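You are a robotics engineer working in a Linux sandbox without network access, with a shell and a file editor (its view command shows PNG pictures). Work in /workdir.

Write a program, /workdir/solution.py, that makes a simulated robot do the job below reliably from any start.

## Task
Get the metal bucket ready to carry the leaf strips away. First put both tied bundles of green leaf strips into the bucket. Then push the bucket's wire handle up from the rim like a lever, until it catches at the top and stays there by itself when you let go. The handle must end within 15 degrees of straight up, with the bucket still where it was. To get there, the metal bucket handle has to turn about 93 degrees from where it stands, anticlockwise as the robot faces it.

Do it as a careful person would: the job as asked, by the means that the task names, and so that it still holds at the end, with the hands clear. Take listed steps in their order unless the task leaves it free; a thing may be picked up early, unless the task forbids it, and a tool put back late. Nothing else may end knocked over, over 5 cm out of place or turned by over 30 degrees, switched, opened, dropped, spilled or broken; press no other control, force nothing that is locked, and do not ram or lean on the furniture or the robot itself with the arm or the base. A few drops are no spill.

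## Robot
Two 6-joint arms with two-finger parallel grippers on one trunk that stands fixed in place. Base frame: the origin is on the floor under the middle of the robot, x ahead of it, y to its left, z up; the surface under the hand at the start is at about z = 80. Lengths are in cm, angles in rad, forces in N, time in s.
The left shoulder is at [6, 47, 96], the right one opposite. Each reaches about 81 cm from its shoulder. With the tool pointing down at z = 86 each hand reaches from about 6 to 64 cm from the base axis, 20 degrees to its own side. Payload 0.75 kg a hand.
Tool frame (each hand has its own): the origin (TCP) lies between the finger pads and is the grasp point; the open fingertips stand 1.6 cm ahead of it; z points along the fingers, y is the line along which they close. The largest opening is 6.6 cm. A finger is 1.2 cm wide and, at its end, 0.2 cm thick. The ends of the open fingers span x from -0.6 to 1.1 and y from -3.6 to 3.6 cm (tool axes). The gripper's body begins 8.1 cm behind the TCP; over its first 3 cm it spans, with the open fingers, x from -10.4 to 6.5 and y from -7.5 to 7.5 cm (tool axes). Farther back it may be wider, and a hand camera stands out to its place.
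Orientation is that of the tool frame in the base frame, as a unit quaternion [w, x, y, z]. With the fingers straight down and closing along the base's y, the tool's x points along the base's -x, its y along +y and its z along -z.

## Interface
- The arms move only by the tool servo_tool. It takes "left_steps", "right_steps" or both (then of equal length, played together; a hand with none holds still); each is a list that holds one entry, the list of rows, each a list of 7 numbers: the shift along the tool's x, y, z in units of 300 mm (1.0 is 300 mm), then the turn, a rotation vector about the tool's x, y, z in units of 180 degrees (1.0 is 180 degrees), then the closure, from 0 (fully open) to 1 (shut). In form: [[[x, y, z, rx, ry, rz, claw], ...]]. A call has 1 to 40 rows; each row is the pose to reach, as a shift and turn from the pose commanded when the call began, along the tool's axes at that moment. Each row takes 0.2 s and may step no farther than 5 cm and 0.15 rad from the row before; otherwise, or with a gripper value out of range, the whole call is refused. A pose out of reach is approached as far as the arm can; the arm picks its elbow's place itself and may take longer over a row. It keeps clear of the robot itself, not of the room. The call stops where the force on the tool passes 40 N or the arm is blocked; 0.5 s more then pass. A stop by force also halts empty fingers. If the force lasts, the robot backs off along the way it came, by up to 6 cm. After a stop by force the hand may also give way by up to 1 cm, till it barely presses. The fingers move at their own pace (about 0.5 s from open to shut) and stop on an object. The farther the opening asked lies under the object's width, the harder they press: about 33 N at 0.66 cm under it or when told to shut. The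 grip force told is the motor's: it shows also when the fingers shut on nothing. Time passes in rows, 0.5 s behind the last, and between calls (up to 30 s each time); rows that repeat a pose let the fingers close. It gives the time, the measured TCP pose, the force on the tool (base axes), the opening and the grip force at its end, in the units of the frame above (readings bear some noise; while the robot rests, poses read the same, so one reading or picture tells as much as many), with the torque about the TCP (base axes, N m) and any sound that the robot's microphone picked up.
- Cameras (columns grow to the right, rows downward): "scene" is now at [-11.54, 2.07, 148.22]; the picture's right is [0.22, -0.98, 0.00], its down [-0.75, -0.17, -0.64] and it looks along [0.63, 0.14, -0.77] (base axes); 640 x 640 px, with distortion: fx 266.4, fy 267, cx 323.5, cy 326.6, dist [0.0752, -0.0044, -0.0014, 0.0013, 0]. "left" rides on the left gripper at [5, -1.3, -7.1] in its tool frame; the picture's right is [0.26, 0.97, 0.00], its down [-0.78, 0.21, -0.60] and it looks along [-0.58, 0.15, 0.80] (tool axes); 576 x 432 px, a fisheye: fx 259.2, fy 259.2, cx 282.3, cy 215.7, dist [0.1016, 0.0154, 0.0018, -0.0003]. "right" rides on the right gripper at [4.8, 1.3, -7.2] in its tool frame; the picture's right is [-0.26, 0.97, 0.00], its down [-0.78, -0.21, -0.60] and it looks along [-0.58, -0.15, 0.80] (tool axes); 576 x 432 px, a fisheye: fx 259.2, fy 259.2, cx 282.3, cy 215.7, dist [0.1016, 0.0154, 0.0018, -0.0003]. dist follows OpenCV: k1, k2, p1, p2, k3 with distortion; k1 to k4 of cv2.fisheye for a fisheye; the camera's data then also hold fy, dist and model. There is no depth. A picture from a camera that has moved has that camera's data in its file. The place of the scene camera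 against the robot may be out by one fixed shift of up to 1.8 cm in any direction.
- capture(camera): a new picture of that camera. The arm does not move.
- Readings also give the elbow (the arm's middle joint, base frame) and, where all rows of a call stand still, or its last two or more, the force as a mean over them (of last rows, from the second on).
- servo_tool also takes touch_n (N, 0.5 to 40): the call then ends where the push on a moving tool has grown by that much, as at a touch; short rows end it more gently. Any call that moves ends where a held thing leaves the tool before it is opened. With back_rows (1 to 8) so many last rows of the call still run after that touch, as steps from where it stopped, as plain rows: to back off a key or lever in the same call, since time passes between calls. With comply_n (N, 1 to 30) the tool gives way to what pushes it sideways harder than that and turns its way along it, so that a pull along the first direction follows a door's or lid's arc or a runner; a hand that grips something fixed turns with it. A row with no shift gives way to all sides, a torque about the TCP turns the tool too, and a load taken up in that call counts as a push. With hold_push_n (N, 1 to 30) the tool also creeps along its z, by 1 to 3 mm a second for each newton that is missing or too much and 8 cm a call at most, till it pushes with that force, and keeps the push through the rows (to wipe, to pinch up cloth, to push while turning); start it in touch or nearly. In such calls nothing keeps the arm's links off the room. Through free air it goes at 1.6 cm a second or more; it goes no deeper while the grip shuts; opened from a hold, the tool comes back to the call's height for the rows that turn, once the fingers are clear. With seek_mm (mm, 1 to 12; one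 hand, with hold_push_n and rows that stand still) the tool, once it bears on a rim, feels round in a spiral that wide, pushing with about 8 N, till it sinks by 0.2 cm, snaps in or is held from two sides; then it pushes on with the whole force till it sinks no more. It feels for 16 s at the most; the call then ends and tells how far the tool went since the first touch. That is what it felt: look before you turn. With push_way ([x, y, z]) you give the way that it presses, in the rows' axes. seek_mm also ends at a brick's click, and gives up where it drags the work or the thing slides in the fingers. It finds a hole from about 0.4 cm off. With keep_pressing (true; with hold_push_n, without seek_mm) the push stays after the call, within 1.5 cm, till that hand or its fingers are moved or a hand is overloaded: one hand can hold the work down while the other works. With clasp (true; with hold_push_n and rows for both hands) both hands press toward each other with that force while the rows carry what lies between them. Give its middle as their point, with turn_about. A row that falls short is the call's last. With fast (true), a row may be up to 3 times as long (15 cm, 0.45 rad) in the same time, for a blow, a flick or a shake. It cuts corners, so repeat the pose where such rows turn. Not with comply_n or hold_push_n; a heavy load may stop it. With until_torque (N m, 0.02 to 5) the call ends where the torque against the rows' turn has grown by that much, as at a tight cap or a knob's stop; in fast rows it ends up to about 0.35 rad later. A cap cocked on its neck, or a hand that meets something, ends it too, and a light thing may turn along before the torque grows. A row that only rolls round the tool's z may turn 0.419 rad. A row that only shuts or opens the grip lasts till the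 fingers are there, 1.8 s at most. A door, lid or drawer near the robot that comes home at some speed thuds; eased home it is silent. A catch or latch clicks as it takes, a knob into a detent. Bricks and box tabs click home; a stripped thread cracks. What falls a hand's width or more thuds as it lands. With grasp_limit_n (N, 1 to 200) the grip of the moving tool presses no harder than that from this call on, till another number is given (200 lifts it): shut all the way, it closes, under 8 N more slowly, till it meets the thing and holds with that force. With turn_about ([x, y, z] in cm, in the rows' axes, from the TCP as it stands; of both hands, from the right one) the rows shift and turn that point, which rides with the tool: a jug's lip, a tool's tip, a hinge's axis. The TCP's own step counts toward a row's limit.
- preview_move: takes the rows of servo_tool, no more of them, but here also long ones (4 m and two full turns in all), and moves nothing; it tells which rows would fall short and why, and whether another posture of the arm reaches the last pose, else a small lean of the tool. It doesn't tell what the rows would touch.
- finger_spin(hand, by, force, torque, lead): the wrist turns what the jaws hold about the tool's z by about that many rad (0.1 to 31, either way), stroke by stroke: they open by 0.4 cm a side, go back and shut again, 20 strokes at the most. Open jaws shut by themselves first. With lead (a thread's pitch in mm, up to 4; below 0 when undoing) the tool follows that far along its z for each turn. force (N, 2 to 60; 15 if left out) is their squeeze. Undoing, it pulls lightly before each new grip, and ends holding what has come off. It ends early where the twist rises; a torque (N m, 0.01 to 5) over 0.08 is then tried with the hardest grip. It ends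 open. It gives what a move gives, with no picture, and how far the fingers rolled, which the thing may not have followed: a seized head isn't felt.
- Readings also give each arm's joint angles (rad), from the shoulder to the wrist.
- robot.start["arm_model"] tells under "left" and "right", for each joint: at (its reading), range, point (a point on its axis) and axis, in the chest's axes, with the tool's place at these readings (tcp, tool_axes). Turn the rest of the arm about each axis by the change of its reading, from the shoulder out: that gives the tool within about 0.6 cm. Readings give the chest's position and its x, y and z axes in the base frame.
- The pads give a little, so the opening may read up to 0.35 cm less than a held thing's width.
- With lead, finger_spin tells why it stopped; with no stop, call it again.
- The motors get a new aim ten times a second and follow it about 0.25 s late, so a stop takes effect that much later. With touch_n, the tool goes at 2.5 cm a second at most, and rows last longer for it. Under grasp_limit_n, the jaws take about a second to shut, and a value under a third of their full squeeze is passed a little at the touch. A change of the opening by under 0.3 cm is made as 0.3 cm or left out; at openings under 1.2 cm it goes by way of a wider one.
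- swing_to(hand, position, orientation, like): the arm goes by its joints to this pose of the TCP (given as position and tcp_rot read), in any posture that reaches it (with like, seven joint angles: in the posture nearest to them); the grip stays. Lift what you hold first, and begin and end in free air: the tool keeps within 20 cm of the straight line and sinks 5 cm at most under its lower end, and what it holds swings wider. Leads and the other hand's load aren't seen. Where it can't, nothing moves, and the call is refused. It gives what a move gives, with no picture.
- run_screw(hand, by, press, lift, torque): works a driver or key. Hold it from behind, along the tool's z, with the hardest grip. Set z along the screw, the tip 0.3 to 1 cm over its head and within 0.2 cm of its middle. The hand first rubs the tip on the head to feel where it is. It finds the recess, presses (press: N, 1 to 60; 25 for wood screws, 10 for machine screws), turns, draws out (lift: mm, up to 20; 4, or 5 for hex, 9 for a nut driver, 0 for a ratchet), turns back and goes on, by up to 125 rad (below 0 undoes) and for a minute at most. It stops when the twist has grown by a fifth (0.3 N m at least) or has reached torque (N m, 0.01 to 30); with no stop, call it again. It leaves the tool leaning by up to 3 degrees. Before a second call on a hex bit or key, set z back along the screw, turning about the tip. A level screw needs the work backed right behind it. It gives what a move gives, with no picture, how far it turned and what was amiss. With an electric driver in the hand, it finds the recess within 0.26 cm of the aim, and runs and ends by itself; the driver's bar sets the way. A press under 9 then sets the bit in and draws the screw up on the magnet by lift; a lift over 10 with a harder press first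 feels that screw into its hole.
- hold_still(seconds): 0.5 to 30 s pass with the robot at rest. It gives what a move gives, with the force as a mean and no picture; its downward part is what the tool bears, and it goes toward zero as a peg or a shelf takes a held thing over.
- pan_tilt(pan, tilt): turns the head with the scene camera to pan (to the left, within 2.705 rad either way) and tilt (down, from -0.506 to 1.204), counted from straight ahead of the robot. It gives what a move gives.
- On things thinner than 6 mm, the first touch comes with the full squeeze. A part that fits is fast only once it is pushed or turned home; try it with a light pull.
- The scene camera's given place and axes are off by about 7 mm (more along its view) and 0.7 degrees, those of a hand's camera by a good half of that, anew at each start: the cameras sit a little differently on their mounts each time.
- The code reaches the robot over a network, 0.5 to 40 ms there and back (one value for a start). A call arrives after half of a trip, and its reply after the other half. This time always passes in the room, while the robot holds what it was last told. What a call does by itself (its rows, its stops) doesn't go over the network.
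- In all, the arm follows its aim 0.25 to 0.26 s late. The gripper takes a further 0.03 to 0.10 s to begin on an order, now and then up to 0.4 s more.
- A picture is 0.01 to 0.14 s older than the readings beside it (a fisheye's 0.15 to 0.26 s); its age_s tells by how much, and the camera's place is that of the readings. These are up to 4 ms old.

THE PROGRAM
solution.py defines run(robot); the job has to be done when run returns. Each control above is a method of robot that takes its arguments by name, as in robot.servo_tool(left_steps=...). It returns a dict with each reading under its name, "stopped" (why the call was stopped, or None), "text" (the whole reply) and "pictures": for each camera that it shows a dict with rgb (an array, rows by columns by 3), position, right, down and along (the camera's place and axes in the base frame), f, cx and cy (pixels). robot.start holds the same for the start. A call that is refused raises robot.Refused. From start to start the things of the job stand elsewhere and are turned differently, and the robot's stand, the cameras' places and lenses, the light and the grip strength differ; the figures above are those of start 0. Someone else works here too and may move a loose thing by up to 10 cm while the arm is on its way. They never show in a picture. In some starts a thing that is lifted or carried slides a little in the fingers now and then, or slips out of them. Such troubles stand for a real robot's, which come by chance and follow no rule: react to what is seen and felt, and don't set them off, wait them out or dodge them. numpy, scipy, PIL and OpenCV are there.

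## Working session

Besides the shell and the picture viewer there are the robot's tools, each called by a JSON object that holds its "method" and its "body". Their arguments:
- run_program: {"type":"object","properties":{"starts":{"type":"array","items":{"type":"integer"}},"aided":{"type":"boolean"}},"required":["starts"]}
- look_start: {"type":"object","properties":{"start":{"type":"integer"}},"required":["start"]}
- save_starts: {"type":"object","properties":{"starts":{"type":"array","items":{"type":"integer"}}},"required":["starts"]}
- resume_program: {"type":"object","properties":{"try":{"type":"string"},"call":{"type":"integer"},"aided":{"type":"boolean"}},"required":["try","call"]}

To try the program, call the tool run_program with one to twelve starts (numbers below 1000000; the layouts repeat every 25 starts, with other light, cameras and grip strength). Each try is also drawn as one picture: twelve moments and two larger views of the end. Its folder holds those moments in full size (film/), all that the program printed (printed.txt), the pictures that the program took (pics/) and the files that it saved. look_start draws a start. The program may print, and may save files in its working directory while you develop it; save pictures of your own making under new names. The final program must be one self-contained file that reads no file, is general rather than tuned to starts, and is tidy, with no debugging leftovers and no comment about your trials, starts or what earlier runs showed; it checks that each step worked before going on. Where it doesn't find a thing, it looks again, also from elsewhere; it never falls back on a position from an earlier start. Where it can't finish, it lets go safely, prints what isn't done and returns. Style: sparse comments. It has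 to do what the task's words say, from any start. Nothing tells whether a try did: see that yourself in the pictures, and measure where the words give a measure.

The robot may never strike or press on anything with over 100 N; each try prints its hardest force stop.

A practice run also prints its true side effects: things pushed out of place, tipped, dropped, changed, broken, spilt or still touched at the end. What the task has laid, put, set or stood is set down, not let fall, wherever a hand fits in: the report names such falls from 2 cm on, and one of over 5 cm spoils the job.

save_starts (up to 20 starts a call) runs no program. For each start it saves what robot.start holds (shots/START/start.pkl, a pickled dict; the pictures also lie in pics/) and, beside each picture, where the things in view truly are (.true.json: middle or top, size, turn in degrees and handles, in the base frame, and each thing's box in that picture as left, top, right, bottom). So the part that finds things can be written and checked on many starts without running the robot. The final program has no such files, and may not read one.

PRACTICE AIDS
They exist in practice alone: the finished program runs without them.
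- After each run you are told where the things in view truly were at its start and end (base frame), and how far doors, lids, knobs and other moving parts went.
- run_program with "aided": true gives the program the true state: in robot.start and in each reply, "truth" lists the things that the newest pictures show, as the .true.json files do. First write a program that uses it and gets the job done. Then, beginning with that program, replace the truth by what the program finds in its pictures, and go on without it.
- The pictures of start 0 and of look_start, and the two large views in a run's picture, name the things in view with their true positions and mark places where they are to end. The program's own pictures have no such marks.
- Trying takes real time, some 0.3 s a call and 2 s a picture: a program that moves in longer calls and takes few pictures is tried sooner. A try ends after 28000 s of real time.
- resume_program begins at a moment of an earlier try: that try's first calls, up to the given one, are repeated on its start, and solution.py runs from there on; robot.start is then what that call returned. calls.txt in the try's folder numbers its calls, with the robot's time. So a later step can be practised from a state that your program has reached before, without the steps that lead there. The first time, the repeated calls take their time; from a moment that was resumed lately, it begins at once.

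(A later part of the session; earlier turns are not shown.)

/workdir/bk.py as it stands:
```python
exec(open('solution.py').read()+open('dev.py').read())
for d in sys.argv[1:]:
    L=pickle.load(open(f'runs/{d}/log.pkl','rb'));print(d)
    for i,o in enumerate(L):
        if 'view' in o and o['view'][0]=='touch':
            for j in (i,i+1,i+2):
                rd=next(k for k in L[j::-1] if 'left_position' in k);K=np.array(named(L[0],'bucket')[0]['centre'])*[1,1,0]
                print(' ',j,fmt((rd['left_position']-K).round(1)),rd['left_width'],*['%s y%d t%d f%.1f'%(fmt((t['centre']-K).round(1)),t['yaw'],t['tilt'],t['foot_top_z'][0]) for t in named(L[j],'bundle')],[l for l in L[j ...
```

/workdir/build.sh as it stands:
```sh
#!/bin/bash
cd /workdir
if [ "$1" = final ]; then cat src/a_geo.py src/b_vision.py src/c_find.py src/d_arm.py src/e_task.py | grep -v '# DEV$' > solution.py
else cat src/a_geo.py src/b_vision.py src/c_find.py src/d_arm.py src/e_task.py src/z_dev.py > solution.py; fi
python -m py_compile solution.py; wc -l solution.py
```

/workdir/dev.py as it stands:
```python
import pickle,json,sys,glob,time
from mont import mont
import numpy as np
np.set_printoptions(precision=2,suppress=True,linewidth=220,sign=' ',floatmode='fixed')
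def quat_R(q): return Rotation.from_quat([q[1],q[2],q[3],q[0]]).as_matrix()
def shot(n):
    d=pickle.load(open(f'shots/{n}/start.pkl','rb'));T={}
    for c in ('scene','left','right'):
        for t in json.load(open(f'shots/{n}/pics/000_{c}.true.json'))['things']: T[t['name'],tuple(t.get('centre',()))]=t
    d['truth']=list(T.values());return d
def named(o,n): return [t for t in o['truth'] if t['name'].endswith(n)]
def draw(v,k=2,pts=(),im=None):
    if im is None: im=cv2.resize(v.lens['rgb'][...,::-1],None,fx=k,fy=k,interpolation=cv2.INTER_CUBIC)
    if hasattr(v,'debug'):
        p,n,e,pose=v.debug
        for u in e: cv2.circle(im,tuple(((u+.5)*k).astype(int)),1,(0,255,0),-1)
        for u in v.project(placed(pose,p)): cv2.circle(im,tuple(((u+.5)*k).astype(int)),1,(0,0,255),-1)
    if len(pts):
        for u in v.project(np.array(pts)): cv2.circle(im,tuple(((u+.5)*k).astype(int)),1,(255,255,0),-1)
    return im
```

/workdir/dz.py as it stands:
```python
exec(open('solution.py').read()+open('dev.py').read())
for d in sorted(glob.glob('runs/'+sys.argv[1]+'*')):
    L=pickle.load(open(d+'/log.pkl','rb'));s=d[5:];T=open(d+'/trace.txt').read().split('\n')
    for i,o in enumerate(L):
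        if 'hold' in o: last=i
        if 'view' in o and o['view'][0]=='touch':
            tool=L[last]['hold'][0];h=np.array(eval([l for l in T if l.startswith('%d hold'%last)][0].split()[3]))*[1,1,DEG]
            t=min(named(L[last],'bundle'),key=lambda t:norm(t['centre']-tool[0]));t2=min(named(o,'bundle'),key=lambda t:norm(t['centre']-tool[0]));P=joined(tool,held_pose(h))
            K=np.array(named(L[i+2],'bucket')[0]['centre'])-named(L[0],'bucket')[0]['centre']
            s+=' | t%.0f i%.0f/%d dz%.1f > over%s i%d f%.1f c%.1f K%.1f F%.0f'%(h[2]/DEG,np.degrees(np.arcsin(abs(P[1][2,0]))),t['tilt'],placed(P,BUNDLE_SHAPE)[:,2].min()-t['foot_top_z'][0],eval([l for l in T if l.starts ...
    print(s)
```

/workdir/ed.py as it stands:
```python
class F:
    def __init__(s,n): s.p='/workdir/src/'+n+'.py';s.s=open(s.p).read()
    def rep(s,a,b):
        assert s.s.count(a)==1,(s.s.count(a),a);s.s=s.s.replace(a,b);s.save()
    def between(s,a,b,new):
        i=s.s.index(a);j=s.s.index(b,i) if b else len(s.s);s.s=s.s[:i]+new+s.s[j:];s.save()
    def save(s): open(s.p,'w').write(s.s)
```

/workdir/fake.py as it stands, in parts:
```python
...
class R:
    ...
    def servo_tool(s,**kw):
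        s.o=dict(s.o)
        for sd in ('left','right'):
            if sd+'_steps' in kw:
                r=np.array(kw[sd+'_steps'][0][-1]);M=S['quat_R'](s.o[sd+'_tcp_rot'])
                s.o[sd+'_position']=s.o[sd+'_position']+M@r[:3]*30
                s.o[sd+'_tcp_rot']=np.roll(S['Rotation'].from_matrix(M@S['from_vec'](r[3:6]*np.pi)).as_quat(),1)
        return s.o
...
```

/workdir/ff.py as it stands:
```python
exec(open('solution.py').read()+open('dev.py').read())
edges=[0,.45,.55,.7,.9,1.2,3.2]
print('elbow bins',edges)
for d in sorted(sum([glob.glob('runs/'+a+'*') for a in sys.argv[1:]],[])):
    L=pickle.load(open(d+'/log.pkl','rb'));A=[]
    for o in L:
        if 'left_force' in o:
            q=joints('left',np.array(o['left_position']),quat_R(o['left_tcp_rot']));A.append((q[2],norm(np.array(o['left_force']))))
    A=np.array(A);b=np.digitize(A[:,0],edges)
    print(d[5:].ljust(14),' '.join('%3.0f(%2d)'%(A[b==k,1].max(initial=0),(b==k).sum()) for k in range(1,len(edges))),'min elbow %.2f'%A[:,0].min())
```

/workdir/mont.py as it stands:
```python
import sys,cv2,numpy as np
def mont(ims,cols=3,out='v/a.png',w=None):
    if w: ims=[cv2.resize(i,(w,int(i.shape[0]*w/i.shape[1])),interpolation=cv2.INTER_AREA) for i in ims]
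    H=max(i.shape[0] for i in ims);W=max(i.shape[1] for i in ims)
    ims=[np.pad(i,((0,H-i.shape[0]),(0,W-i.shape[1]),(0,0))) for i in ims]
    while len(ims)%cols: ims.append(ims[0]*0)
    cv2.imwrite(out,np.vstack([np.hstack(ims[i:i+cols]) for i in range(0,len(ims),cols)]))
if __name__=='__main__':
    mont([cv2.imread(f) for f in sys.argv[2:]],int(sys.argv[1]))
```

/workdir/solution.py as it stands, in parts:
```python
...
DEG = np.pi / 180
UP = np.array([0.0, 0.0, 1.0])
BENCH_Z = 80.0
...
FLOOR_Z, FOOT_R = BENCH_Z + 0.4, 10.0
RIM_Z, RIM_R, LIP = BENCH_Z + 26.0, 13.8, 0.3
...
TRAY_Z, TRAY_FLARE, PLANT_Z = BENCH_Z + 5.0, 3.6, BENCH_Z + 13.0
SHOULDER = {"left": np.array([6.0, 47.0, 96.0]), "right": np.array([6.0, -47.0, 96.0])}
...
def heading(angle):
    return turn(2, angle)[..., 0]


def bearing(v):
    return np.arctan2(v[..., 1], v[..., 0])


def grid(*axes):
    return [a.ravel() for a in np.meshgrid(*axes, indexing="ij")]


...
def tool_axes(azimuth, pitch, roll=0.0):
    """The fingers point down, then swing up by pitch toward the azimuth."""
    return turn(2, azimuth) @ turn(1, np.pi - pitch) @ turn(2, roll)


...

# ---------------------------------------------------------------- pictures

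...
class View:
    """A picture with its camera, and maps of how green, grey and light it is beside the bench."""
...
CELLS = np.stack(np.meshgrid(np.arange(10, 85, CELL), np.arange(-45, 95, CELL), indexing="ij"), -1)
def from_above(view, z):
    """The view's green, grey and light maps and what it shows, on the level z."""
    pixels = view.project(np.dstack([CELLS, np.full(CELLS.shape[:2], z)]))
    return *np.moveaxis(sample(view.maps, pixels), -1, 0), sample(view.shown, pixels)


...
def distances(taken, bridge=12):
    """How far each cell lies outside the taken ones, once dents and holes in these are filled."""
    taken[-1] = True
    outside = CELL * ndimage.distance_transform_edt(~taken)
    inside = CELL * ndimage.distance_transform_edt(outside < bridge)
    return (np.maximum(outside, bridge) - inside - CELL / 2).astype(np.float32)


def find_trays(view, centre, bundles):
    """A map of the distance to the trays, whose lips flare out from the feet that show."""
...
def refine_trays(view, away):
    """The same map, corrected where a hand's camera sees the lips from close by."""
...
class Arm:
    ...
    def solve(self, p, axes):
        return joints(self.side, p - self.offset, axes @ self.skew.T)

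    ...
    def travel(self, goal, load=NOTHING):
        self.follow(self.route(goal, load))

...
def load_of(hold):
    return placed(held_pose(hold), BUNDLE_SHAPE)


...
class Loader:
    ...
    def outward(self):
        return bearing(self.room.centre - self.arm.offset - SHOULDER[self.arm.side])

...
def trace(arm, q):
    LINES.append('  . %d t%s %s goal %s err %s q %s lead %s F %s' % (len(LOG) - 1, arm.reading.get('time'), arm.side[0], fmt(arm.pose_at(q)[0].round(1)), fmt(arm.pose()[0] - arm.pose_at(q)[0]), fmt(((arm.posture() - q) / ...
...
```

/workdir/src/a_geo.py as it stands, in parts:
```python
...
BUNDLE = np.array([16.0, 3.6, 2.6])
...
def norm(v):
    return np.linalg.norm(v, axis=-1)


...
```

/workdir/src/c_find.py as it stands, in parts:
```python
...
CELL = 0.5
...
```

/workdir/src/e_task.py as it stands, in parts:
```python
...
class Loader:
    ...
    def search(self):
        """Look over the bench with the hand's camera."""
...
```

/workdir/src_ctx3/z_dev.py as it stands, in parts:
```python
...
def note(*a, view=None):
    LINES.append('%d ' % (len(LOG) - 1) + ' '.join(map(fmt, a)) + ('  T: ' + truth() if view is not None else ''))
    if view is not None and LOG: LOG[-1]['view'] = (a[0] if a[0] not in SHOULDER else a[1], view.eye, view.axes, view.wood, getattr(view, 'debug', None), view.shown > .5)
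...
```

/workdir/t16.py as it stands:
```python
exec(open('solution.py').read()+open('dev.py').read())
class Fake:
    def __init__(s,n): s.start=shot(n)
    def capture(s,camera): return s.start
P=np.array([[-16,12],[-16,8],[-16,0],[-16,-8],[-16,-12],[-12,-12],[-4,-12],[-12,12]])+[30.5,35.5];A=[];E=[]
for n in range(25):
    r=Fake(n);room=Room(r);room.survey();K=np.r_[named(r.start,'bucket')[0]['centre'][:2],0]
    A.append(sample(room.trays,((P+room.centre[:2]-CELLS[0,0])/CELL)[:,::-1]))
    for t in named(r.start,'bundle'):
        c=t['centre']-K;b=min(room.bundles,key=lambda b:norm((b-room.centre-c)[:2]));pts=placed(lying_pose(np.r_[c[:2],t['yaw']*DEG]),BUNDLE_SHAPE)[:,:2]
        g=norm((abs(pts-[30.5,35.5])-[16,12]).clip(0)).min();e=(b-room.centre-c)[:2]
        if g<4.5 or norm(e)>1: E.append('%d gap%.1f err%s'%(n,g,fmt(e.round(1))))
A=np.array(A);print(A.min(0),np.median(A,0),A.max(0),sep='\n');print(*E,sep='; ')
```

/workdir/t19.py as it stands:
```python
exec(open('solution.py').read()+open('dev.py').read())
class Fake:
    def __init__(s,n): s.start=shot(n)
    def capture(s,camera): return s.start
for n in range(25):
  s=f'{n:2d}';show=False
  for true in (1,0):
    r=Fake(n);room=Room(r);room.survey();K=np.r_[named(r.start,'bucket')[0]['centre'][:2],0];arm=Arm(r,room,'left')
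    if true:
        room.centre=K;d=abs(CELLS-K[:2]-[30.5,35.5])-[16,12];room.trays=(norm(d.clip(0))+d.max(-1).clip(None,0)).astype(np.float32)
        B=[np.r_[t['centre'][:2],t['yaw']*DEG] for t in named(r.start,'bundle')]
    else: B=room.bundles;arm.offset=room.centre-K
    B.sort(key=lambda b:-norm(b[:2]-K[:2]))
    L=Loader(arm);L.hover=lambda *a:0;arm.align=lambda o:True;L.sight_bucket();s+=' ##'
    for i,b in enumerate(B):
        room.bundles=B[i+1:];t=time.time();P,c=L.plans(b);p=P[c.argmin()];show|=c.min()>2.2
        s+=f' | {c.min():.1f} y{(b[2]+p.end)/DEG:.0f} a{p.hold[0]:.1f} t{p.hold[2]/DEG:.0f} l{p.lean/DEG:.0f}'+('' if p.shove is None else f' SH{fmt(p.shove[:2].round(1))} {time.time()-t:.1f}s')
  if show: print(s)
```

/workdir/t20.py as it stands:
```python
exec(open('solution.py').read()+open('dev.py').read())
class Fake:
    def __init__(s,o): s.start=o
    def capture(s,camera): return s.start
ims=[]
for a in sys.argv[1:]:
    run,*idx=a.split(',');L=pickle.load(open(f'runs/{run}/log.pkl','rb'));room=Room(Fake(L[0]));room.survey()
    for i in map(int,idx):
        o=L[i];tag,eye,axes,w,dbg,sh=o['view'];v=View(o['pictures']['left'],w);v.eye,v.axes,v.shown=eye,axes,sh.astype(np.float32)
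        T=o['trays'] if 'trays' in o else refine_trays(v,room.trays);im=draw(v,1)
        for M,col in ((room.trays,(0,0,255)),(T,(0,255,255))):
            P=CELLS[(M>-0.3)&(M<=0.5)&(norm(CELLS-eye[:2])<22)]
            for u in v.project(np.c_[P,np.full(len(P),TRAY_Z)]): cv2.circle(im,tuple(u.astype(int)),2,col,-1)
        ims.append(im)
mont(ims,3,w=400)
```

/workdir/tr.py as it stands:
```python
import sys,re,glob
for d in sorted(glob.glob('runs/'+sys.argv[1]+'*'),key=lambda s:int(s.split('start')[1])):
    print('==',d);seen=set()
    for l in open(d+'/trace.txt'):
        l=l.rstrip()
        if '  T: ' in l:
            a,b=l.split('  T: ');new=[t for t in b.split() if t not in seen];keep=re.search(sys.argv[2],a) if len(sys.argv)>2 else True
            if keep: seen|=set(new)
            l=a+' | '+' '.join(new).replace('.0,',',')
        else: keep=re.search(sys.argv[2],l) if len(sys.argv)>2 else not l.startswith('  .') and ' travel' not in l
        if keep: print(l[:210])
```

View /workdir/v/a.png

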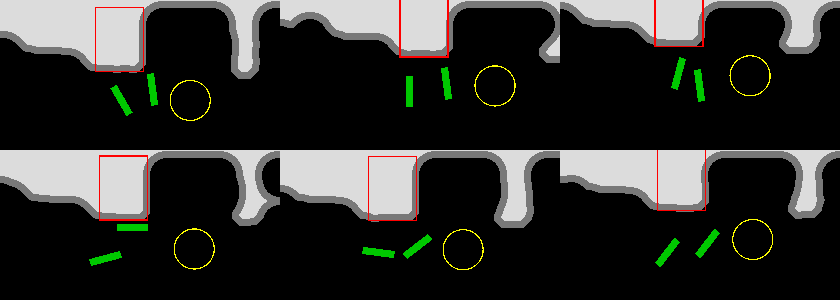

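```bash
cd /workdir && python - <<'E'
from ed import F
c=F('c_find')
c.between("def find_trays(","def refine_trays(",'''def find_trays(view, centre):
    """A map of the distance to the trays, whose lips flare out from the feet that show."""
    green, grey, _, shown = from_above(view, BENCH_Z)
    taken = ((grey - green) * shown > 0.5) & (CELLS[..., 0] > centre[0] - FOOT_R)
    return distances(ndimage.binary_opening(taken, iterations=2)) - TRAY_FLARE


''')
c.rep("    _, grey, _, shown = from_above(view, TRAY_Z)","    green, grey, _, shown = from_above(view, TRAY_Z)")
c.rep("grey[tuple(nearest)] > 0.5","(grey - green)[tuple(nearest)] > 0.45")
d=F('d_arm');d.rep("find_trays(view, self.centre, self.bundles)","find_trays(view, self.centre)")
e=F('e_task')
e.between("    def outward(","        q = arm.solve(p, tool_axes(azimuth, pitch + swing",'''    def outward(self, spot):
        return bearing(spot - self.arm.offset - SHOULDER[self.arm.side])

    def hover(self, spot, out, height, pitch, roll=0.0):
        """Go over a spot, as near to this pose as the arm can."""
        arm, azimuth = self.arm, self.outward(spot)
        back, rise, swing = grid(range(0, 14, 2), [-2, 0, 2, 4], np.arange(0, 35, 5) * DEG)
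        p = spot + np.outer(out - back, heading(azimuth)) + np.outer(RIM_Z + height + rise, UP)
''')
e.rep("self.hover(out, height, 20 * DEG, 0.0)","self.hover(self.room.centre, out, height, 20 * DEG)")
e.rep("self.arm, self.outward(), load_of(hold)","self.arm, self.outward(self.room.centre), load_of(hold)")
e.rep("self.hover(0, 8, 35 * DEG, 160 * DEG)","self.hover(self.room.centre, 0, 8, 35 * DEG, 160 * DEG)")
e.rep('''        for x, y in ((8, 24), (-8, 26), (-8, 45)):
            arm.travel(arm.solve(room.centre + [x, y, RIM_Z + 6], tool_axes(0.0, 10 * DEG)))
''','''        for x, y in ((10, 18), (-6, 24), (-6, 45)):
            self.hover(room.centre + [x, y, 0], 0, 8, 0.0)
''')
E
./build.sh; python t16.py | head -3; cat > t21.py <<'E'
exec(open('solution.py').read()+open('dev.py').read())
ims=[]
for d in sorted(sum([glob.glob('runs/'+a+'*') for a in sys.argv[1:]],[])):
    L=pickle.load(open(d+'/log.pkl','rb'));T=open(d+'/trace.txt').read().split('\n')
    for i,o in enumerate(L):
        if 'view' in o and o['view'][0]=='inside':
            tag,eye,axes,w,dbg,sh=o['view'];v=View(o['pictures']['left'],w);v.eye,v.axes,v.shown=eye,axes,sh.astype(np.float32)
            im=draw(v,1);cv2.putText(im,d[5:],(5,25),0,.9,(0,255,255),2);ims.append(im);break
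mont(ims,4,w=300)
E
python t21.py 008 009 011
```

```text
1235 solution.py
[-1.01 -1.83 -1.46 -1.44  0.28 -2.13 -2.58 -5.00]
[ 0.36 -0.58 -0.62 -0.21  1.29 -1.49 -1.76 -3.46]
[ 1.93  1.59  1.09  1.12  2.45 -0.46 -1.10 -2.01]
```

View /workdir/v/a.png

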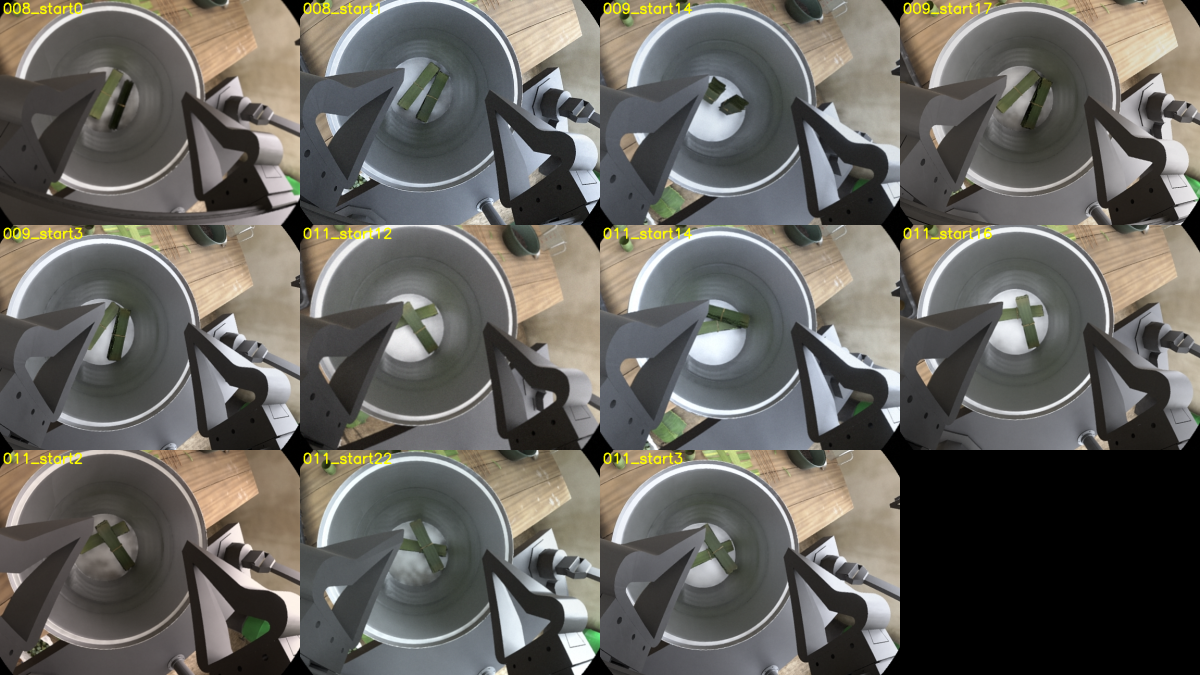

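```bash
cd /workdir && python - <<'E'
from ed import F
e=F('e_task')
e.rep("self.hover(self.room.centre, 0, 8, 35 * DEG, 160 * DEG)","self.hover(self.room.centre, 1, 8, 30 * DEG, -160 * DEG)")
e.between("        inside = norm(CELLS","    def search(",'''        spots = CELLS[(green * shown > 0.45) & (norm(CELLS - self.room.centre[:2]) < FOOT_R + 2)]
        note("inside", len(spots) * CELL ** 2, cv2.minAreaRect(spots.astype(np.float32))[1] if len(spots) else 0, shown[norm(CELLS - self.room.centre[:2]) < FOOT_R].mean(), view=view)  # DEV
        if len(spots) * CELL ** 2 < BUNDLE[1] * BUNDLE[2]:
            return 0
        width = min(cv2.minAreaRect(spots.astype(np.float32))[1])
        return max(self.laid, 1 + (width > 2 * BUNDLE[1]))

''')
E
./build.sh
```

```text
1237 solution.py
```

{"method": "run_program", "body": {"starts": [22,3,14,12], "aided": true}}

```text
start 22: the program ran to its end; ended at 214 s after 125 calls; force stops 0; side effects: none; picture: runs/012_start22/film.png
truly, at the start (base frame, cm): fresh strip bundle middle [31.5, 42.6, 81.3], turned 104.0 degrees; metal bucket middle [36.0, -2.0, 93.0], turned 0.0 degrees; fresh strip bundle middle [47.2, 28.5, 81.3], turned -90.0 degrees; metal bucket handle middle [36.0, -11.3, 103.5], turned to 93.0 degrees (shut 93.0, open -93.0); leaf trimming middle [54.0, -48.5, 80.2], turned 25.0 degrees; part of a fresh leaf strip middle [52.2, -32.3, 80.4], turned to -3.8 degrees (shut 0.0, open 45.0); cabbage seedling middle [58.8, 37.8, 86.5], turned 0.0 degrees; part of a fresh leaf strip middle [52.1, -30.9, 80.2], turned to -3.8 degrees (shut 0.0, open 45.0)
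truly, at the end (base frame, cm): fresh strip bundle middle [36.9, -3.3, 81.7], turned -110.0 degrees; metal bucket middle [35.8, -1.9, 93.0], turned 0.0 degrees; fresh strip bundle middle [32.8, -4.8, 83.9], turned -43.0 degrees; metal bucket handle middle [35.8, -2.5, 113.3], turned to 3.8 degrees (shut 93.0, open -93.0); leaf trimming middle [54.0, -48.5, 80.2], turned 25.0 degrees; part of a fresh leaf strip middle [52.2, -32.3, 80.4], turned to -3.8 degrees (shut 0.0, open 45.0); part of a fresh leaf strip middle [52.1, -30.9, 80.2], turned to -3.8 degrees (shut 0.0, open 45.0)
truly, parts that move: metal bucket handle turns from 93 (shut) to -93 (open) degrees: 93 at the start, 3.8 to 93 on the way, 3.8 at the end; part of a fresh leaf strip turns from 0 (shut) to 45 (open) degrees: -3.8 at the start, -3.8 to -3.8 on the way, -3.8 at the end; part of a fresh leaf strip turns from 0 (shut) to 45 (open) degrees: -3.8 at the start, -3.8 to -3.8 on the way, -3.8 at the end; left bench drawer slides from 0 (shut) to 320 (open) mm: 0 at the start, 0 to 0 on the way, 0 at the end; part of a fresh leaf strip turns from 0 (shut) to 45 (open) degrees: 3.8 at the start, 3.8 to 3.8 on the way, 3.8 at the end; part of a fresh leaf strip turns from 0 (shut) to 45 (open) degrees: 3.7 at the start, 3.7 to 3.7 on the way, 3.7 at the end; part of a fresh leaf strip turns from 0 (shut) to 45 (open) degrees: 3.2 at the start, 3.2 to 3.2 on the way, 3.2 at the end; part of a fresh leaf strip turns from 0 (shut) to 45 (open) degrees: -0 at the start, -0 to -0 on the way, -0 at the end
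Done: both bundles are in the bucket and its handle stands upright.

start 3: the program ran to its end; ended at 226 s after 124 calls; force stops 0; side effects: none; picture: runs/012_start3/film.png
truly, at the start (base frame, cm): fresh strip bundle middle [34.6, 33.5, 81.3], turned 105.0 degrees; metal bucket middle [36.0, -2.0, 93.0], turned 0.0 degrees; fresh strip bundle middle [46.0, 27.8, 81.3], turned -98.0 degrees; metal bucket handle middle [36.0, -11.3, 103.5], turned to 93.0 degrees (shut 93.0, open -93.0); leaf trimming middle [54.0, -48.5, 80.2], turned 25.0 degrees; part of a fresh leaf strip middle [52.2, -32.3, 80.4], turned to -3.8 degrees (shut 0.0, open 45.0); part of a fresh leaf strip middle [52.1, -30.9, 80.2], turned to -3.8 degrees (shut 0.0, open 45.0)
truly, at the end (base frame, cm): fresh strip bundle middle [38.3, -2.6, 81.7], turned 89.0 degrees; metal bucket middle [35.8, -2.1, 93.0], turned 2.0 degrees; fresh strip bundle middle [34.7, -4.6, 83.9], turned -174.0 degrees; metal bucket handle middle [35.7, -0.9, 113.2], turned to -7.6 degrees (shut 93.0, open -93.0); leaf trimming middle [54.0, -48.5, 80.2], turned 25.0 degrees; part of a fresh leaf strip middle [52.2, -32.3, 80.4], turned to -3.8 degrees (shut 0.0, open 45.0); cabbage seedling middle [58.8, 37.8, 86.5], turned 0.0 degrees
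truly, parts that move: metal bucket handle turns from 93 (shut) to -93 (open) degrees: 93 at the start, -7.6 to 93 on the way, -7.6 at the end; part of a fresh leaf strip turns from 0 (shut) to 45 (open) degrees: -3.8 at the start, -3.8 to -3.8 on the way, -3.8 at the end; part of a fresh leaf strip turns from 0 (shut) to 45 (open) degrees: -3.8 at the start, -3.8 to -3.8 on the way, -3.8 at the end; left bench drawer slides from 0 (shut) to 320 (open) mm: 0 at the start, 0 to 0 on the way, 0 at the end; part of a fresh leaf strip turns from 0 (shut) to 45 (open) degrees: 3.8 at the start, 3.8 to 3.8 on the way, 3.8 at the end; part of a fresh leaf strip turns from 0 (shut) to 45 (open) degrees: 3.7 at the start, 3.7 to 3.7 on the way, 3.7 at the end; part of a fresh leaf strip turns from 0 (shut) to 45 (open) degrees: -0 at the start, -0 to -0 on the way, -0 at the end; part of a fresh leaf strip turns from 0 (shut) to 45 (open) degrees: 0 at the start, 0 to 0 on the way, 0 at the end
Setback: a bundle lies where the hand cannot take it
Done: both bundles are in the bucket and its handle stands upright.

start 14: the program ran to its end; ended at 152 s after 86 calls; force stops 0; side effects: bench bundle was dropped, not set down; fresh strip bundle was let fall 5 cm into its place; picture: runs/012_start14/film.png
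truly, at the start (base frame, cm): fresh strip bundle middle [38.8, 31.1, 81.3], turned 174.0 degrees; metal bucket middle [41.0, -12.0, 93.0], turned 0.0 degrees; fresh strip bundle middle [42.9, 12.6, 81.3], turned -174.0 degrees; metal bucket handle middle [41.0, -21.3, 103.5], turned to 93.0 degrees (shut 93.0, open -93.0); part of a fresh leaf strip middle [57.2, -42.3, 80.4], turned to -3.8 degrees (shut 0.0, open 45.0)
truly, at the end (base frame, cm): fresh strip bundle middle [42.7, -13.6, 81.7], turned -105.0 degrees; metal bucket middle [41.0, -12.0, 93.0], turned 0.0 degrees; fresh strip bundle middle [37.7, -10.0, 81.7], turned 56.0 degrees; metal bucket handle middle [41.0, -12.2, 113.3], turned to 1.5 degrees (shut 93.0, open -93.0); part of a fresh leaf strip middle [57.2, -42.3, 80.4], turned to -3.8 degrees (shut 0.0, open 45.0)
truly, parts that move: metal bucket handle turns from 93 (shut) to -93 (open) degrees: 93 at the start, 1.5 to 93 on the way, 1.5 at the end; part of a fresh leaf strip turns from 0 (shut) to 45 (open) degrees: -3.8 at the start, -3.8 to -3.8 on the way, -3.8 at the end; left bench drawer slides from 0 (shut) to 320 (open) mm: 0 at the start, 0 to 0 on the way, 0 at the end; part of a fresh leaf strip turns from 0 (shut) to 45 (open) degrees: 0 at the start, 0 to 0 on the way, 0 at the end; part of a fresh leaf strip turns from 0 (shut) to 45 (open) degrees: -3.8 at the start, -3.8 to -3.8 on the way, -3.8 at the end; part of a fresh leaf strip turns from 0 (shut) to 45 (open) degrees: 0 at the start, 0 to 0 on the way, 0 at the end; part of a fresh leaf strip turns from 0 (shut) to 45 (open) degrees: 0 at the start, 0 to 0 on the way, 0 at the end; part of a fresh leaf strip turns from 0 (shut) to 45 (open) degrees: 0 at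 the start, 0 to 0 on the way, 0 at the end
Done: both bundles are in the bucket and its handle stands upright.

start 12: the program ran to its end; ended at 199 s after 114 calls; force stops 0; side effects: bench bundle was dropped, not set down; fresh strip bundle was let fall 5 cm into its place; picture: runs/012_start12/film.png
truly, at the start (base frame, cm): fresh strip bundle middle [47.2, 33.3, 81.3], turned -16.0 degrees; metal bucket middle [46.0, -2.0, 93.0], turned 0.0 degrees; fresh strip bundle middle [41.7, 23.0, 81.3], turned -170.0 degrees; metal bucket handle middle [46.0, -11.3, 103.5], turned to 93.0 degrees (shut 93.0, open -93.0)
truly, at the end (base frame, cm): fresh strip bundle middle [47.5, -1.7, 81.7], turned 96.0 degrees; metal bucket middle [46.1, -1.8, 93.0], turned 1.0 degrees; fresh strip bundle middle [45.0, -4.2, 84.1], turned 5.0 degrees; metal bucket handle middle [46.1, -1.6, 113.3], turned to -1.1 degrees (shut 93.0, open -93.0)
truly, parts that move: metal bucket handle turns from 93 (shut) to -93 (open) degrees: 93 at the start, -1.1 to 93 on the way, -1.1 at the end; left bench drawer slides from 0 (shut) to 320 (open) mm: 0 at the start, 0 to 0 on the way, 0 at the end; part of a fresh leaf strip turns from 0 (shut) to 45 (open) degrees: -0 at the start, -0 to -0 on the way, -0 at the end; part of a fresh leaf strip turns from 0 (shut) to 45 (open) degrees: -0 at the start, -0 to -0 on the way, -0 at the end; part of a fresh leaf strip turns from 0 (shut) to 45 (open) degrees: 0 at the start, 0 to 0 on the way, 0 at the end; part of a fresh leaf strip turns from 0 (shut) to 45 (open) degrees: 0 at the start, 0 to 0 on the way, 0 at the end; part of a fresh leaf strip turns from 0 (shut) to 45 (open) degrees: 0 at the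 start, 0 to 0 on the way, 0 at the end; part of a fresh leaf strip turns from 0 (shut) to 45 (open) degrees: 0 at the start, 0 to 0 on the way, 0 at the end
Done: both bundles are in the bucket and its handle stands upright.
```

```bash
cd /workdir && python dz.py 012; python bk.py 012_start14 012_start12; python tr.py 012 'grasp|shove|inside|PRINT Set|!!|set down' | cut -c1-200
```

```text
012_start12 | t39 i64/63 dz-0.2 > over-2.09 i45 f80.4 c5.4 K0.0 F27 | t35 i60/65 dz0.1 > over-0.45 i57 f80.3 c6.2 K0.0 F37
012_start14 | t20 i51/52 dz-0.8 > over-0.62 i52 f80.5 c6.0 K0.0 F32 | t42 i71/79 dz-0.2 > over2.06 i78 f82.8 c9.4 K0.0 F31
012_start22 | t35 i59/56 dz-1.0 > over-2.14 i47 f80.3 c5.5 K0.0 F21 | t25 i55/58 dz-0.4 > over-2.26 i41 f80.4 c5.0 K0.3 F26
012_start3 | t26 i55/63 dz0.0 > over-2.01 i40 f80.4 c4.9 K0.0 F26 | t37 i62/64 dz-0.5 > over-1.54 i53 f80.3 c6.0 K0.4 F28
012_start14
  31 [1.1,-2.3,93.3] 3.21 [2.1,0.3,87.7] y-99 t52 f80.5 [1.9,24.6,81.3] y-174 t0 f80.0 []
  32 [1.1,-2.3,93.3] 5.4 [1.7,-1.7,81.7] y-106 t0 f80.4 [1.9,24.6,81.3] y-174 t0 f80.0 []
  33 [-2.1,2.0,124.6] 5.4 [1.7,-1.7,81.7] y-106 t0 f80.4 [1.9,24.6,81.3] y-174 t0 f80.0 []
  60 [1.0,-1.9,97.8] 3.16 [1.7,-1.6,81.6] y-106 t0 f80.3 [0.5,-3.3,91.1] y12 t78 f82.8 []
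  61 [0.9,-1.7,95.8] 5.36 [1.7,-1.6,81.7] y-105 t0 f80.4 [-3.2,1.9,83.1] y54 t19 f80.4 []
  62 [-2.4,3.6,126.0] 5.36 [1.7,-1.6,81.7] y-105 t0 f80.4 [-3.3,1.9,81.7] y56 t0 f80.4 []
012_start12
  53 [1.4,-1.3,91.6] 3.14 [1.2,2.2,87.1] y93 t45 f80.4 [-4.3,25.0,81.3] y-170 t0 f80.0 []
  54 [1.4,-1.3,91.6] 5.45 [1.3,0.0,81.7] y95 t0 f80.4 [-4.3,25.0,81.3] y-170 t0 f80.0 []
  55 [-0.8,0.7,123.2] 5.45 [1.3,0.0,81.7] y95 t0 f80.4 [-4.3,25.0,81.3] y-170 t0 f80.0 []
  86 [2.0,-1.6,93.0] 3.16 [1.3,0.0,81.7] y95 t0 f80.4 [-0.9,-1.7,87.9] y-10 t57 f80.3 []
  87 [2.0,-1.6,93.0] 5.35 [1.3,0.0,81.7] y95 t0 f80.4 [-1.2,-2.4,84.1] y4 t18 f80.4 []
  88 [-2.0,2.3,123.0] 5.35 [1.3,0.0,81.7] y95 t0 f80.4 [-1.2,-2.4,84.1] y4 t18 f80.4 []
== runs/012_start3
3 grasp 0.25 [34.0,35.0] 105.0 6.0 30.0 0.0 0.0
9 grasp 0.25 [28.5,38.5] -75.0 6.0 30.0 0.0 0.0
42 grasp 9.01 [45.5,29.0] 82.5 9.94 -15.0 -10.0 [-3.83,3.21,-0.0]
44 grasp 6.66 [45.23,29.43] 260.78 6.0 0.0 5.0 0.0
46 grasp 15.32 [45.68,29.42] 258.47 9.94 -15.0 10.0 [-4.7,-1.71,-0.0]
48 grasp 19.44 [45.9,29.11] 258.13 9.94 -15.0 10.0 [-2.82,-1.03,-0.0]
50 grasp 1017.57 [46.09,29.24] 257.79 9.94 -15.0 5.0 [-3.83,-3.21,-0.0]
50 PRINT Setback: a bundle lies where the hand cannot take it
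52 grasp 8.51 [45.5,29.0] 262.5 6.0 0.0 10.0 0.0
61 set down 1.41 [37.57,39.16,260.0]
69 grasp 0.25 [37.5,38.5] 82.5 6.0 35.0 0.0 0.0
104 inside 77.5 [16.28,12.14] 0.98 | b[38.2,-2.7,81.7,88,0,80.4] K[35.7,-2.2,93,1,0,80.0] b[34.7,-4.7,83.9,-174,16,80.4] H93.0
== runs/012_start12
3 grasp 1.65 [48.0,35.5] 165.0 6.0 40.0 -10.0 0.0
5 grasp 2.34 [48.17,35.4] 164.61 6.0 25.0 -10.0 0.0
7 grasp 2.77 [46.6,40.28] -14.47 0.0 0.0 0.0 0.0
16 set down 1.42 [42.9,47.71,20.0]
24 grasp 0.65 [42.5,48.5] 202.5 6.0 35.0 0.0 0.0
57 grasp 0.99 [42.0,25.0] 187.5 6.0 35.0 0.0 0.0
87 !! left hand out of reach, approached as far as the arm can: row 1 (row 1: the arm can't take that pose from this posture; short by 0.0 cm and 0.052 rad)
92 inside 74.75 [13.1,12.3] 0.94 | b[47.3,-2,81.7,95,0,80.4] K[46,-2,93,0,0,80.0] b[44.8,-4.4,84.1,4,18,80.4] H93.0
== runs/012_start14
3 grasp 0.82 [39.0,30.0] 180.0 6.0 20.0 0.0 0.0
29 !! the left forearm leant on something, up to 13 N
30 !! the left forearm leant on something, up to 14 N
32 !! the left forearm leant on something, up to 14 N
33 !! the left forearm leant on something, up to 15 N
35 grasp 0.76 [43.0,11.5] 187.5 6.0 35.0 0.0 0.0
66 inside 79.25 [15.55,10.06] 1.0 | b[42.7,-13.6,81.7,-105,0,80.4] K[41,-12,93,0,0,80.0] b[37.7,-10.1,81.7,56,0,80.4] H93.0
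== runs/012_start22
3 grasp 0.21 [30.5,42.0] -75.0 6.0 30.0 0.0 0.0
9 grasp 0.21 [34.0,31.5] 112.5 6.0 30.0 0.0 0.0
42 grasp 8.12 [46.0,28.5] 90.0 11.15 30.0 -10.0 [-3.83,3.21,-0.0]
44 grasp 8.99 [48.43,26.74] 91.85 11.15 30.0 -10.0 [-3.83,3.21,-0.0]
50 shove | K[36,-2,93,0,0,80.0] b[47.2,28,81.3,-90,0,80.0] H93.0
52 shove | b[47.3,26.5,81.3,-88,0,80.0]
56 grasp 6.87 [48.0,25.0] 97.5 11.15 30.0 -10.0 [-3.83,3.21,-0.0]
62 shove | b[47.3,26.1,81.3,-88,0,80.0]
64 shove | b[47.4,24.4,81.3,-86,0,80.0]
68 grasp 5.69 [48.0,22.5] -82.5 6.0 20.0 -5.0 0.0
71 !! the left forearm leant on something, up to 7 N
105 inside 80.25 [15.2,12.7] 0.98 | b[36.9,-3.6,81.7,-110,0,80.4] K[35.8,-2.2,93,1,0,80.0] b[32.9,-5.2,83.9,-43,16,80.4]
```

```bash
cd /workdir && python tr.py 012_start12 '^  \. (4[5-9]|5[0-5]|8[0-8]) ' | cut -c1-170; python - <<'E'
exec(open('/workdir/solution.py').read()+open('/workdir/dev.py').read())
L=pickle.load(open('/workdir/runs/012_start12/log.pkl','rb'))
for i in (50,51,52,54,84,85,87): print(i,L[i]['time'],L[i]['left_joint angles'],L[i]['left_position'],L[i]['left_force'],L[i]['left_moment'],L[i]['left_finger_force'])
print(L[87]['text'][:600])
print([j['range'] for j in L[0]['arm_model']['left']['joints']] if 'joints' in L[0]['arm_model']['left'] else L[0]['arm_model']['left'])
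E
python tr.py 012_start14 '^  \. (2[0-9]|3[0-3]) ' | cut -c1-170;python tr.py 012_start14 'holds|way in|align'
```

```text
== runs/012_start12
  . 45 t78.4 l goal [48.8,-2.6,96.4] err [0.08,-0.03,-0.35] q [0.0,0.4,-0.2,0.1,-0.0,-0.1] lead [-0.9,-0.1] F [-8.2,10.2,-1.4]
  . 47 t79.7 l goal [48.8,-2.5,95.3] err [0.01,0.01,-0.14] q [0.0,0.0,0.2,-0.0,-0.2,-0.0] lead [-0.9,-0.5] F [-10.8,12.7,-0.6]
  . 48 t80.8 l goal [48.7,-2.4,94.5] err [0.09,0.08,-0.01] q [0.1,0.1,-0.2,-0.0,0.2,0.1] lead [-0.9,-0.5] F [-7.4,6.8,1.1]
  . 49 t82.0 l goal [48.5,-2.3,93.7] err [0.17,0.15,0.17] q [0.2,0.1,-0.6,-0.1,0.6,0.2] lead [-0.9,-0.5] F [5.8,-8.2,7.2]
  . 50 t83.1 l goal [48.4,-2.1,93.0] err [0.29,-0.14,0.52] q [0.2,0.0,-0.8,-0.2,-0.2,0.6] lead [-0.9,-0.5] F [15.2,-18.5,11.7]
  . 51 t84.2 l goal [48.3,-2.0,92.2] err [0.13,0.05,0.29] q [0.1,-0.3,0.2,-0.1,-0.2,0.7] lead [-0.9,-0.5] F [-8.0,8.9,1.4]
  . 52 t85.4 l goal [48.2,-1.8,91.4] err [0.19,0.06,0.51] q [0.1,-0.5,0.2,0.2,-0.3,0.5] lead [-0.9,-0.5] F [-3.7,3.0,4.4]
  . 55 t91.5 l goal [45.9,1.0,126.0] err [0.33,-0.77,-2.51] q [-0.2,1.2,1.7,-0.1,-0.5,-0.4] lead [-0.9,-0.5] F [6.5,-5.6,0.3]
  . 80 t133.2 l goal [49.1,-2.7,95.7] err [0.03,-0.07,-0.1] q [0.0,0.3,-0.4,-0.3,0.2,0.2] lead [-1.4,0.0] F [5.3,-5.4,6.1]
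  . 81 t134.4 l goal [48.9,-2.6,94.9] err [0.05,-0.02,-0.13] q [0.1,0.1,0.0,-0.2,-0.2,0.1] lead [-1.4,0.0] F [15.5,-18.6,4.5]
  . 82 t135.5 l goal [48.8,-2.5,94.2] err [0.18,0.01,0.16] q [0.1,0.1,-0.3,-0.0,-0.0,0.2] lead [-1.4,0.0] F [13.6,-15.2,5.3]
  . 83 t136.6 l goal [48.6,-2.3,93.4] err [0.33,-0.09,0.53] q [0.2,0.0,-0.8,-0.1,-0.1,0.1] lead [-1.4,0.0] F [20.6,-22.7,10.6]
  . 84 t137.8 l goal [48.5,-2.2,92.7] err [0.54,-0.17,1.23] q [0.3,-0.4,-0.9,-0.0,-0.5,-0.2] lead [-1.4,0.0] F [13.4,-14.1,7.1]
  . 85 t138.9 l goal [48.3,-2.0,91.9] err [0.59,-0.08,1.42] q [0.4,-0.5,-1.2,-0.1,-0.0,-0.2] lead [-1.4,0.0] F [8.4,-8.1,11.3]
  . 88 t145.3 l goal [45.9,0.9,125.9] err [-0.91,0.92,-2.53] q [-0.1,-7.1,16.8,-0.4,-10.7,0.1] lead [-1.4,0.0] F [-1.7,-0.2,-7.7]
50 83.1 [0.871, 0.864, 0.0, 0.709, 0.042, 1.098, -0.49] [47.77, -3.8, 93.16] [15.2, -18.5, 11.7] [0.43, 0.19, -0.04] 33.6
51 84.2 [0.873, 0.862, 0.0, 0.737, 0.04, 1.094, -0.49] [47.48, -3.46, 92.17] [-8.0, 8.9, 1.4] [-0.06, -0.18, -0.04] 33.8
52 85.4 [0.871, 0.862, 0.0, 0.752, 0.038, 1.087, -0.492] [47.41, -3.3, 91.64] [-3.7, 3.0, 4.4] [0.15, -0.29, -0.04] 32.8
54 87.0 [0.871, 0.862, 0.0, 0.752, 0.037, 1.087, -0.492] [47.44, -3.27, 91.64] [10.8, -12.1, 4.0] [0.18, 0.29, -0.03] 0.0
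84 137.8 [0.869, 0.833, 0.0, 0.764, 0.037, 1.03, 0.433] [48.09, -3.87, 93.59] [13.4, -14.1, 7.1] [-0.38, 0.03, 0.01] 32.0
85 138.9 [0.869, 0.833, 0.0, 0.778, 0.037, 1.031, 0.435] [47.97, -3.62, 93.04] [8.4, -8.1, 11.3] [-0.38, 0.02, 0.02] 32.3
87 140.8 [0.869, 0.833, 0.0, 0.778, 0.035, 1.031, 0.436] [47.97, -3.58, 93.0] [4.5, -3.8, 2.5] [0.05, 0.17, -0.02] 0.1
time: 140.8
left_position: [47.97, -3.58, 93.0]
left_tcp_rot: [0.185, 0.203, 0.948, -0.163]
left_force: [4.5, -3.8, 2.5]
left_mean force: [4.47, -4.62, 1.46]
left_moment: [0.05, 0.17, -0.02]
left_width: 5.35
left_finger_force: 0.1
left_joint angles: [0.869, 0.833, 0.0, 0.778, 0.035, 1.031, 0.436]
left_elbow: [22.91, 27.02, 111.8]
left hand out of reach, approached as far as the arm can: row 1 (row 1: the arm can't take that pose from this posture; short by 0.0 cm and 0.052 rad)
right_position: [30.01, -46.97, 115.73]
right_tcp_rot: [-0.004, 0.002, 1.0, 0.001]
right_force: [-0.1, 0.9, -1.9]
rig
{'at': [0.00244, -0.33667, 0.0, 1.5886, -0.00175, 1.90031, 0.00192], 'range': [[-3.05433, 3.05433], [-1.81514, 1.22173], [0.0, 0.0], [0.03491, 3.10669], [-3.05433, 3.05433], [-1.8326, 2.19911], [-3.05433, 3.05433]], 'point': [[6.0, 47.0, -4.81], [6.0, 47.0, 0.0], [6.0, 47.0, 0.0], [1.71, 47.01, 30.28], [20.7, 46.97, 36.55], [30.2, 46.94, 39.69], [30.09, 46.96, 29.22]], 'axis': [[0.0, 0.0, -1.0], [0.0024, 1.0, 0.0], [0.0, 0.0, 0.0], [0.0024, 1.0, 0.0], [-0.9496, 0.0023, -0.3136], [0.0018, 1.0, 0.0017], [0.0105, -0.0017, 0.9999]], 'slides': [False, False, False, False, False, False, False], 'tcp': [29.99, 46.98, 19.72], 'tool_axes': [[-1.0, -0.0009, 0.0097], [-0.0008, 1.0, 0.0017], [-0.0097, 0.0017, -1.0]]}
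== runs/012_start14
  . 20 t34.4 l goal [41.5,-12.3,114.3] err [0.01,0.01,0.11] q [0.1,-0.1,0.1,-0.4,-0.2,0.5] lead [-1.2,-0.6] F [-14.4,22.5,-11.8]
  . 22 t37.0 l goal [43.6,-15.8,104.2] err [0.16,0.14,0.27] q [0.1,-0.1,-0.2,0.2,0.3,0.3] lead [-1.2,-0.6] F [1.9,-3.0,7.0]
  . 24 t39.3 l goal [42.5,-14.1,95.5] err [0.21,0.11,-1.03] q [0.2,0.7,0.3,0.1,-0.3,-0.2] lead [-1.2,-0.5] F [8.4,-11.3,4.5]
  . 26 t40.7 l goal [42.8,-14.1,93.7] err [0.01,-0.06,0.54] q [-0.1,-0.4,-0.1,0.1,-0.1,-0.2] lead [-1.2,-1.0] F [-16.7,27.0,-4.7]
  . 27 t41.8 l goal [42.8,-14.2,92.9] err [0.03,-0.14,0.57] q [-0.0,-0.1,-0.6,-0.0,0.0,0.1] lead [-1.2,-1.0] F [4.4,-7.2,5.6]
  . 28 t43.1 l goal [42.8,-14.3,92.1] err [0.04,-0.12,0.47] q [-0.0,0.1,-0.9,0.1,0.3,0.1] lead [-1.2,-1.0] F [-15.4,26.1,-3.0]
  . 29 t44.3 l goal [42.8,-14.4,91.3] err [0.06,-0.23,1.03] q [-0.0,-0.2,-1.1,-0.1,0.1,0.2] lead [-1.2,-1.0] F [-13.9,22.5,0.0]
  . 30 t45.5 l goal [42.8,-14.5,90.5] err [0.19,-0.25,1.98] q [-0.0,-0.7,-1.6,0.2,0.4,-0.0] lead [-1.2,-1.0] F [6.3,-9.3,10.7]
  . 33 t51.2 l goal [39.9,-9.7,125.5] err [-0.13,-0.77,-1.67] q [-0.5,0.9,1.0,0.3,-0.5,-0.0] lead [-1.2,-1.0] F [-0.3,1.1,-8.8]
== runs/012_start14
3 left align [0.9,-0.45,-0.82] [3.35,-1.01,0.26] 0.78 | b[38.8,31.1,81.3,174,0,80.0] K[41,-12,93,0,0,80.0] b[42.9,12.6,81.3,-174,0,80.0] H93.0
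3 holds [0.99,0.98,0.99,1.0,1.08,1.02,1.05,1.11,1.08,1.21] [0.54,0.58,0.54,0.52,0.3,0.94,0.86,0.72,0.79,0.48]
12 way in 0.98 [2.0,35.0]
44 way in 1.23 [1.0,32.5]
70 right align [-0.71,-0.14,-1.05] [-3.88,-1.37,0.94] 0.75 | b[42.7,-13.6,81.7,-105,0,80.4] b[37.7,-10.1,81.7,56,0,80.4]
```

```bash
cd /workdir && cat > solution.py <<'E'
def run(robot):
    def show(tag, o):
        T = robot.capture(camera="left")["truth"]
        print(tag, o.get("time"), o.get("left_width"), o.get("left_finger_force"), o.get("left_position"), [(t["centre"], t["tilt"], t["foot_top_z"]) for t in T if t["name"].endswith("bundle")][0])
    show("start", robot.start)
    for n in (8, 4, 2, 1, 1, 1):
        o = robot.servo_tool(left_steps=[[[0, 0, 0, 0, 0, 0, 1]] * 5], grasp_limit_n=n)
        show(n, o)
    for w in (3.3, 3.6, 3.9, 5.4):
        o = robot.servo_tool(left_steps=[[[0, 0, 0, 0, 0, 0, 1 - w / 6.6]] * 3], grasp_limit_n=1)
        show(w, o)
E
```

```text
(no output)
```

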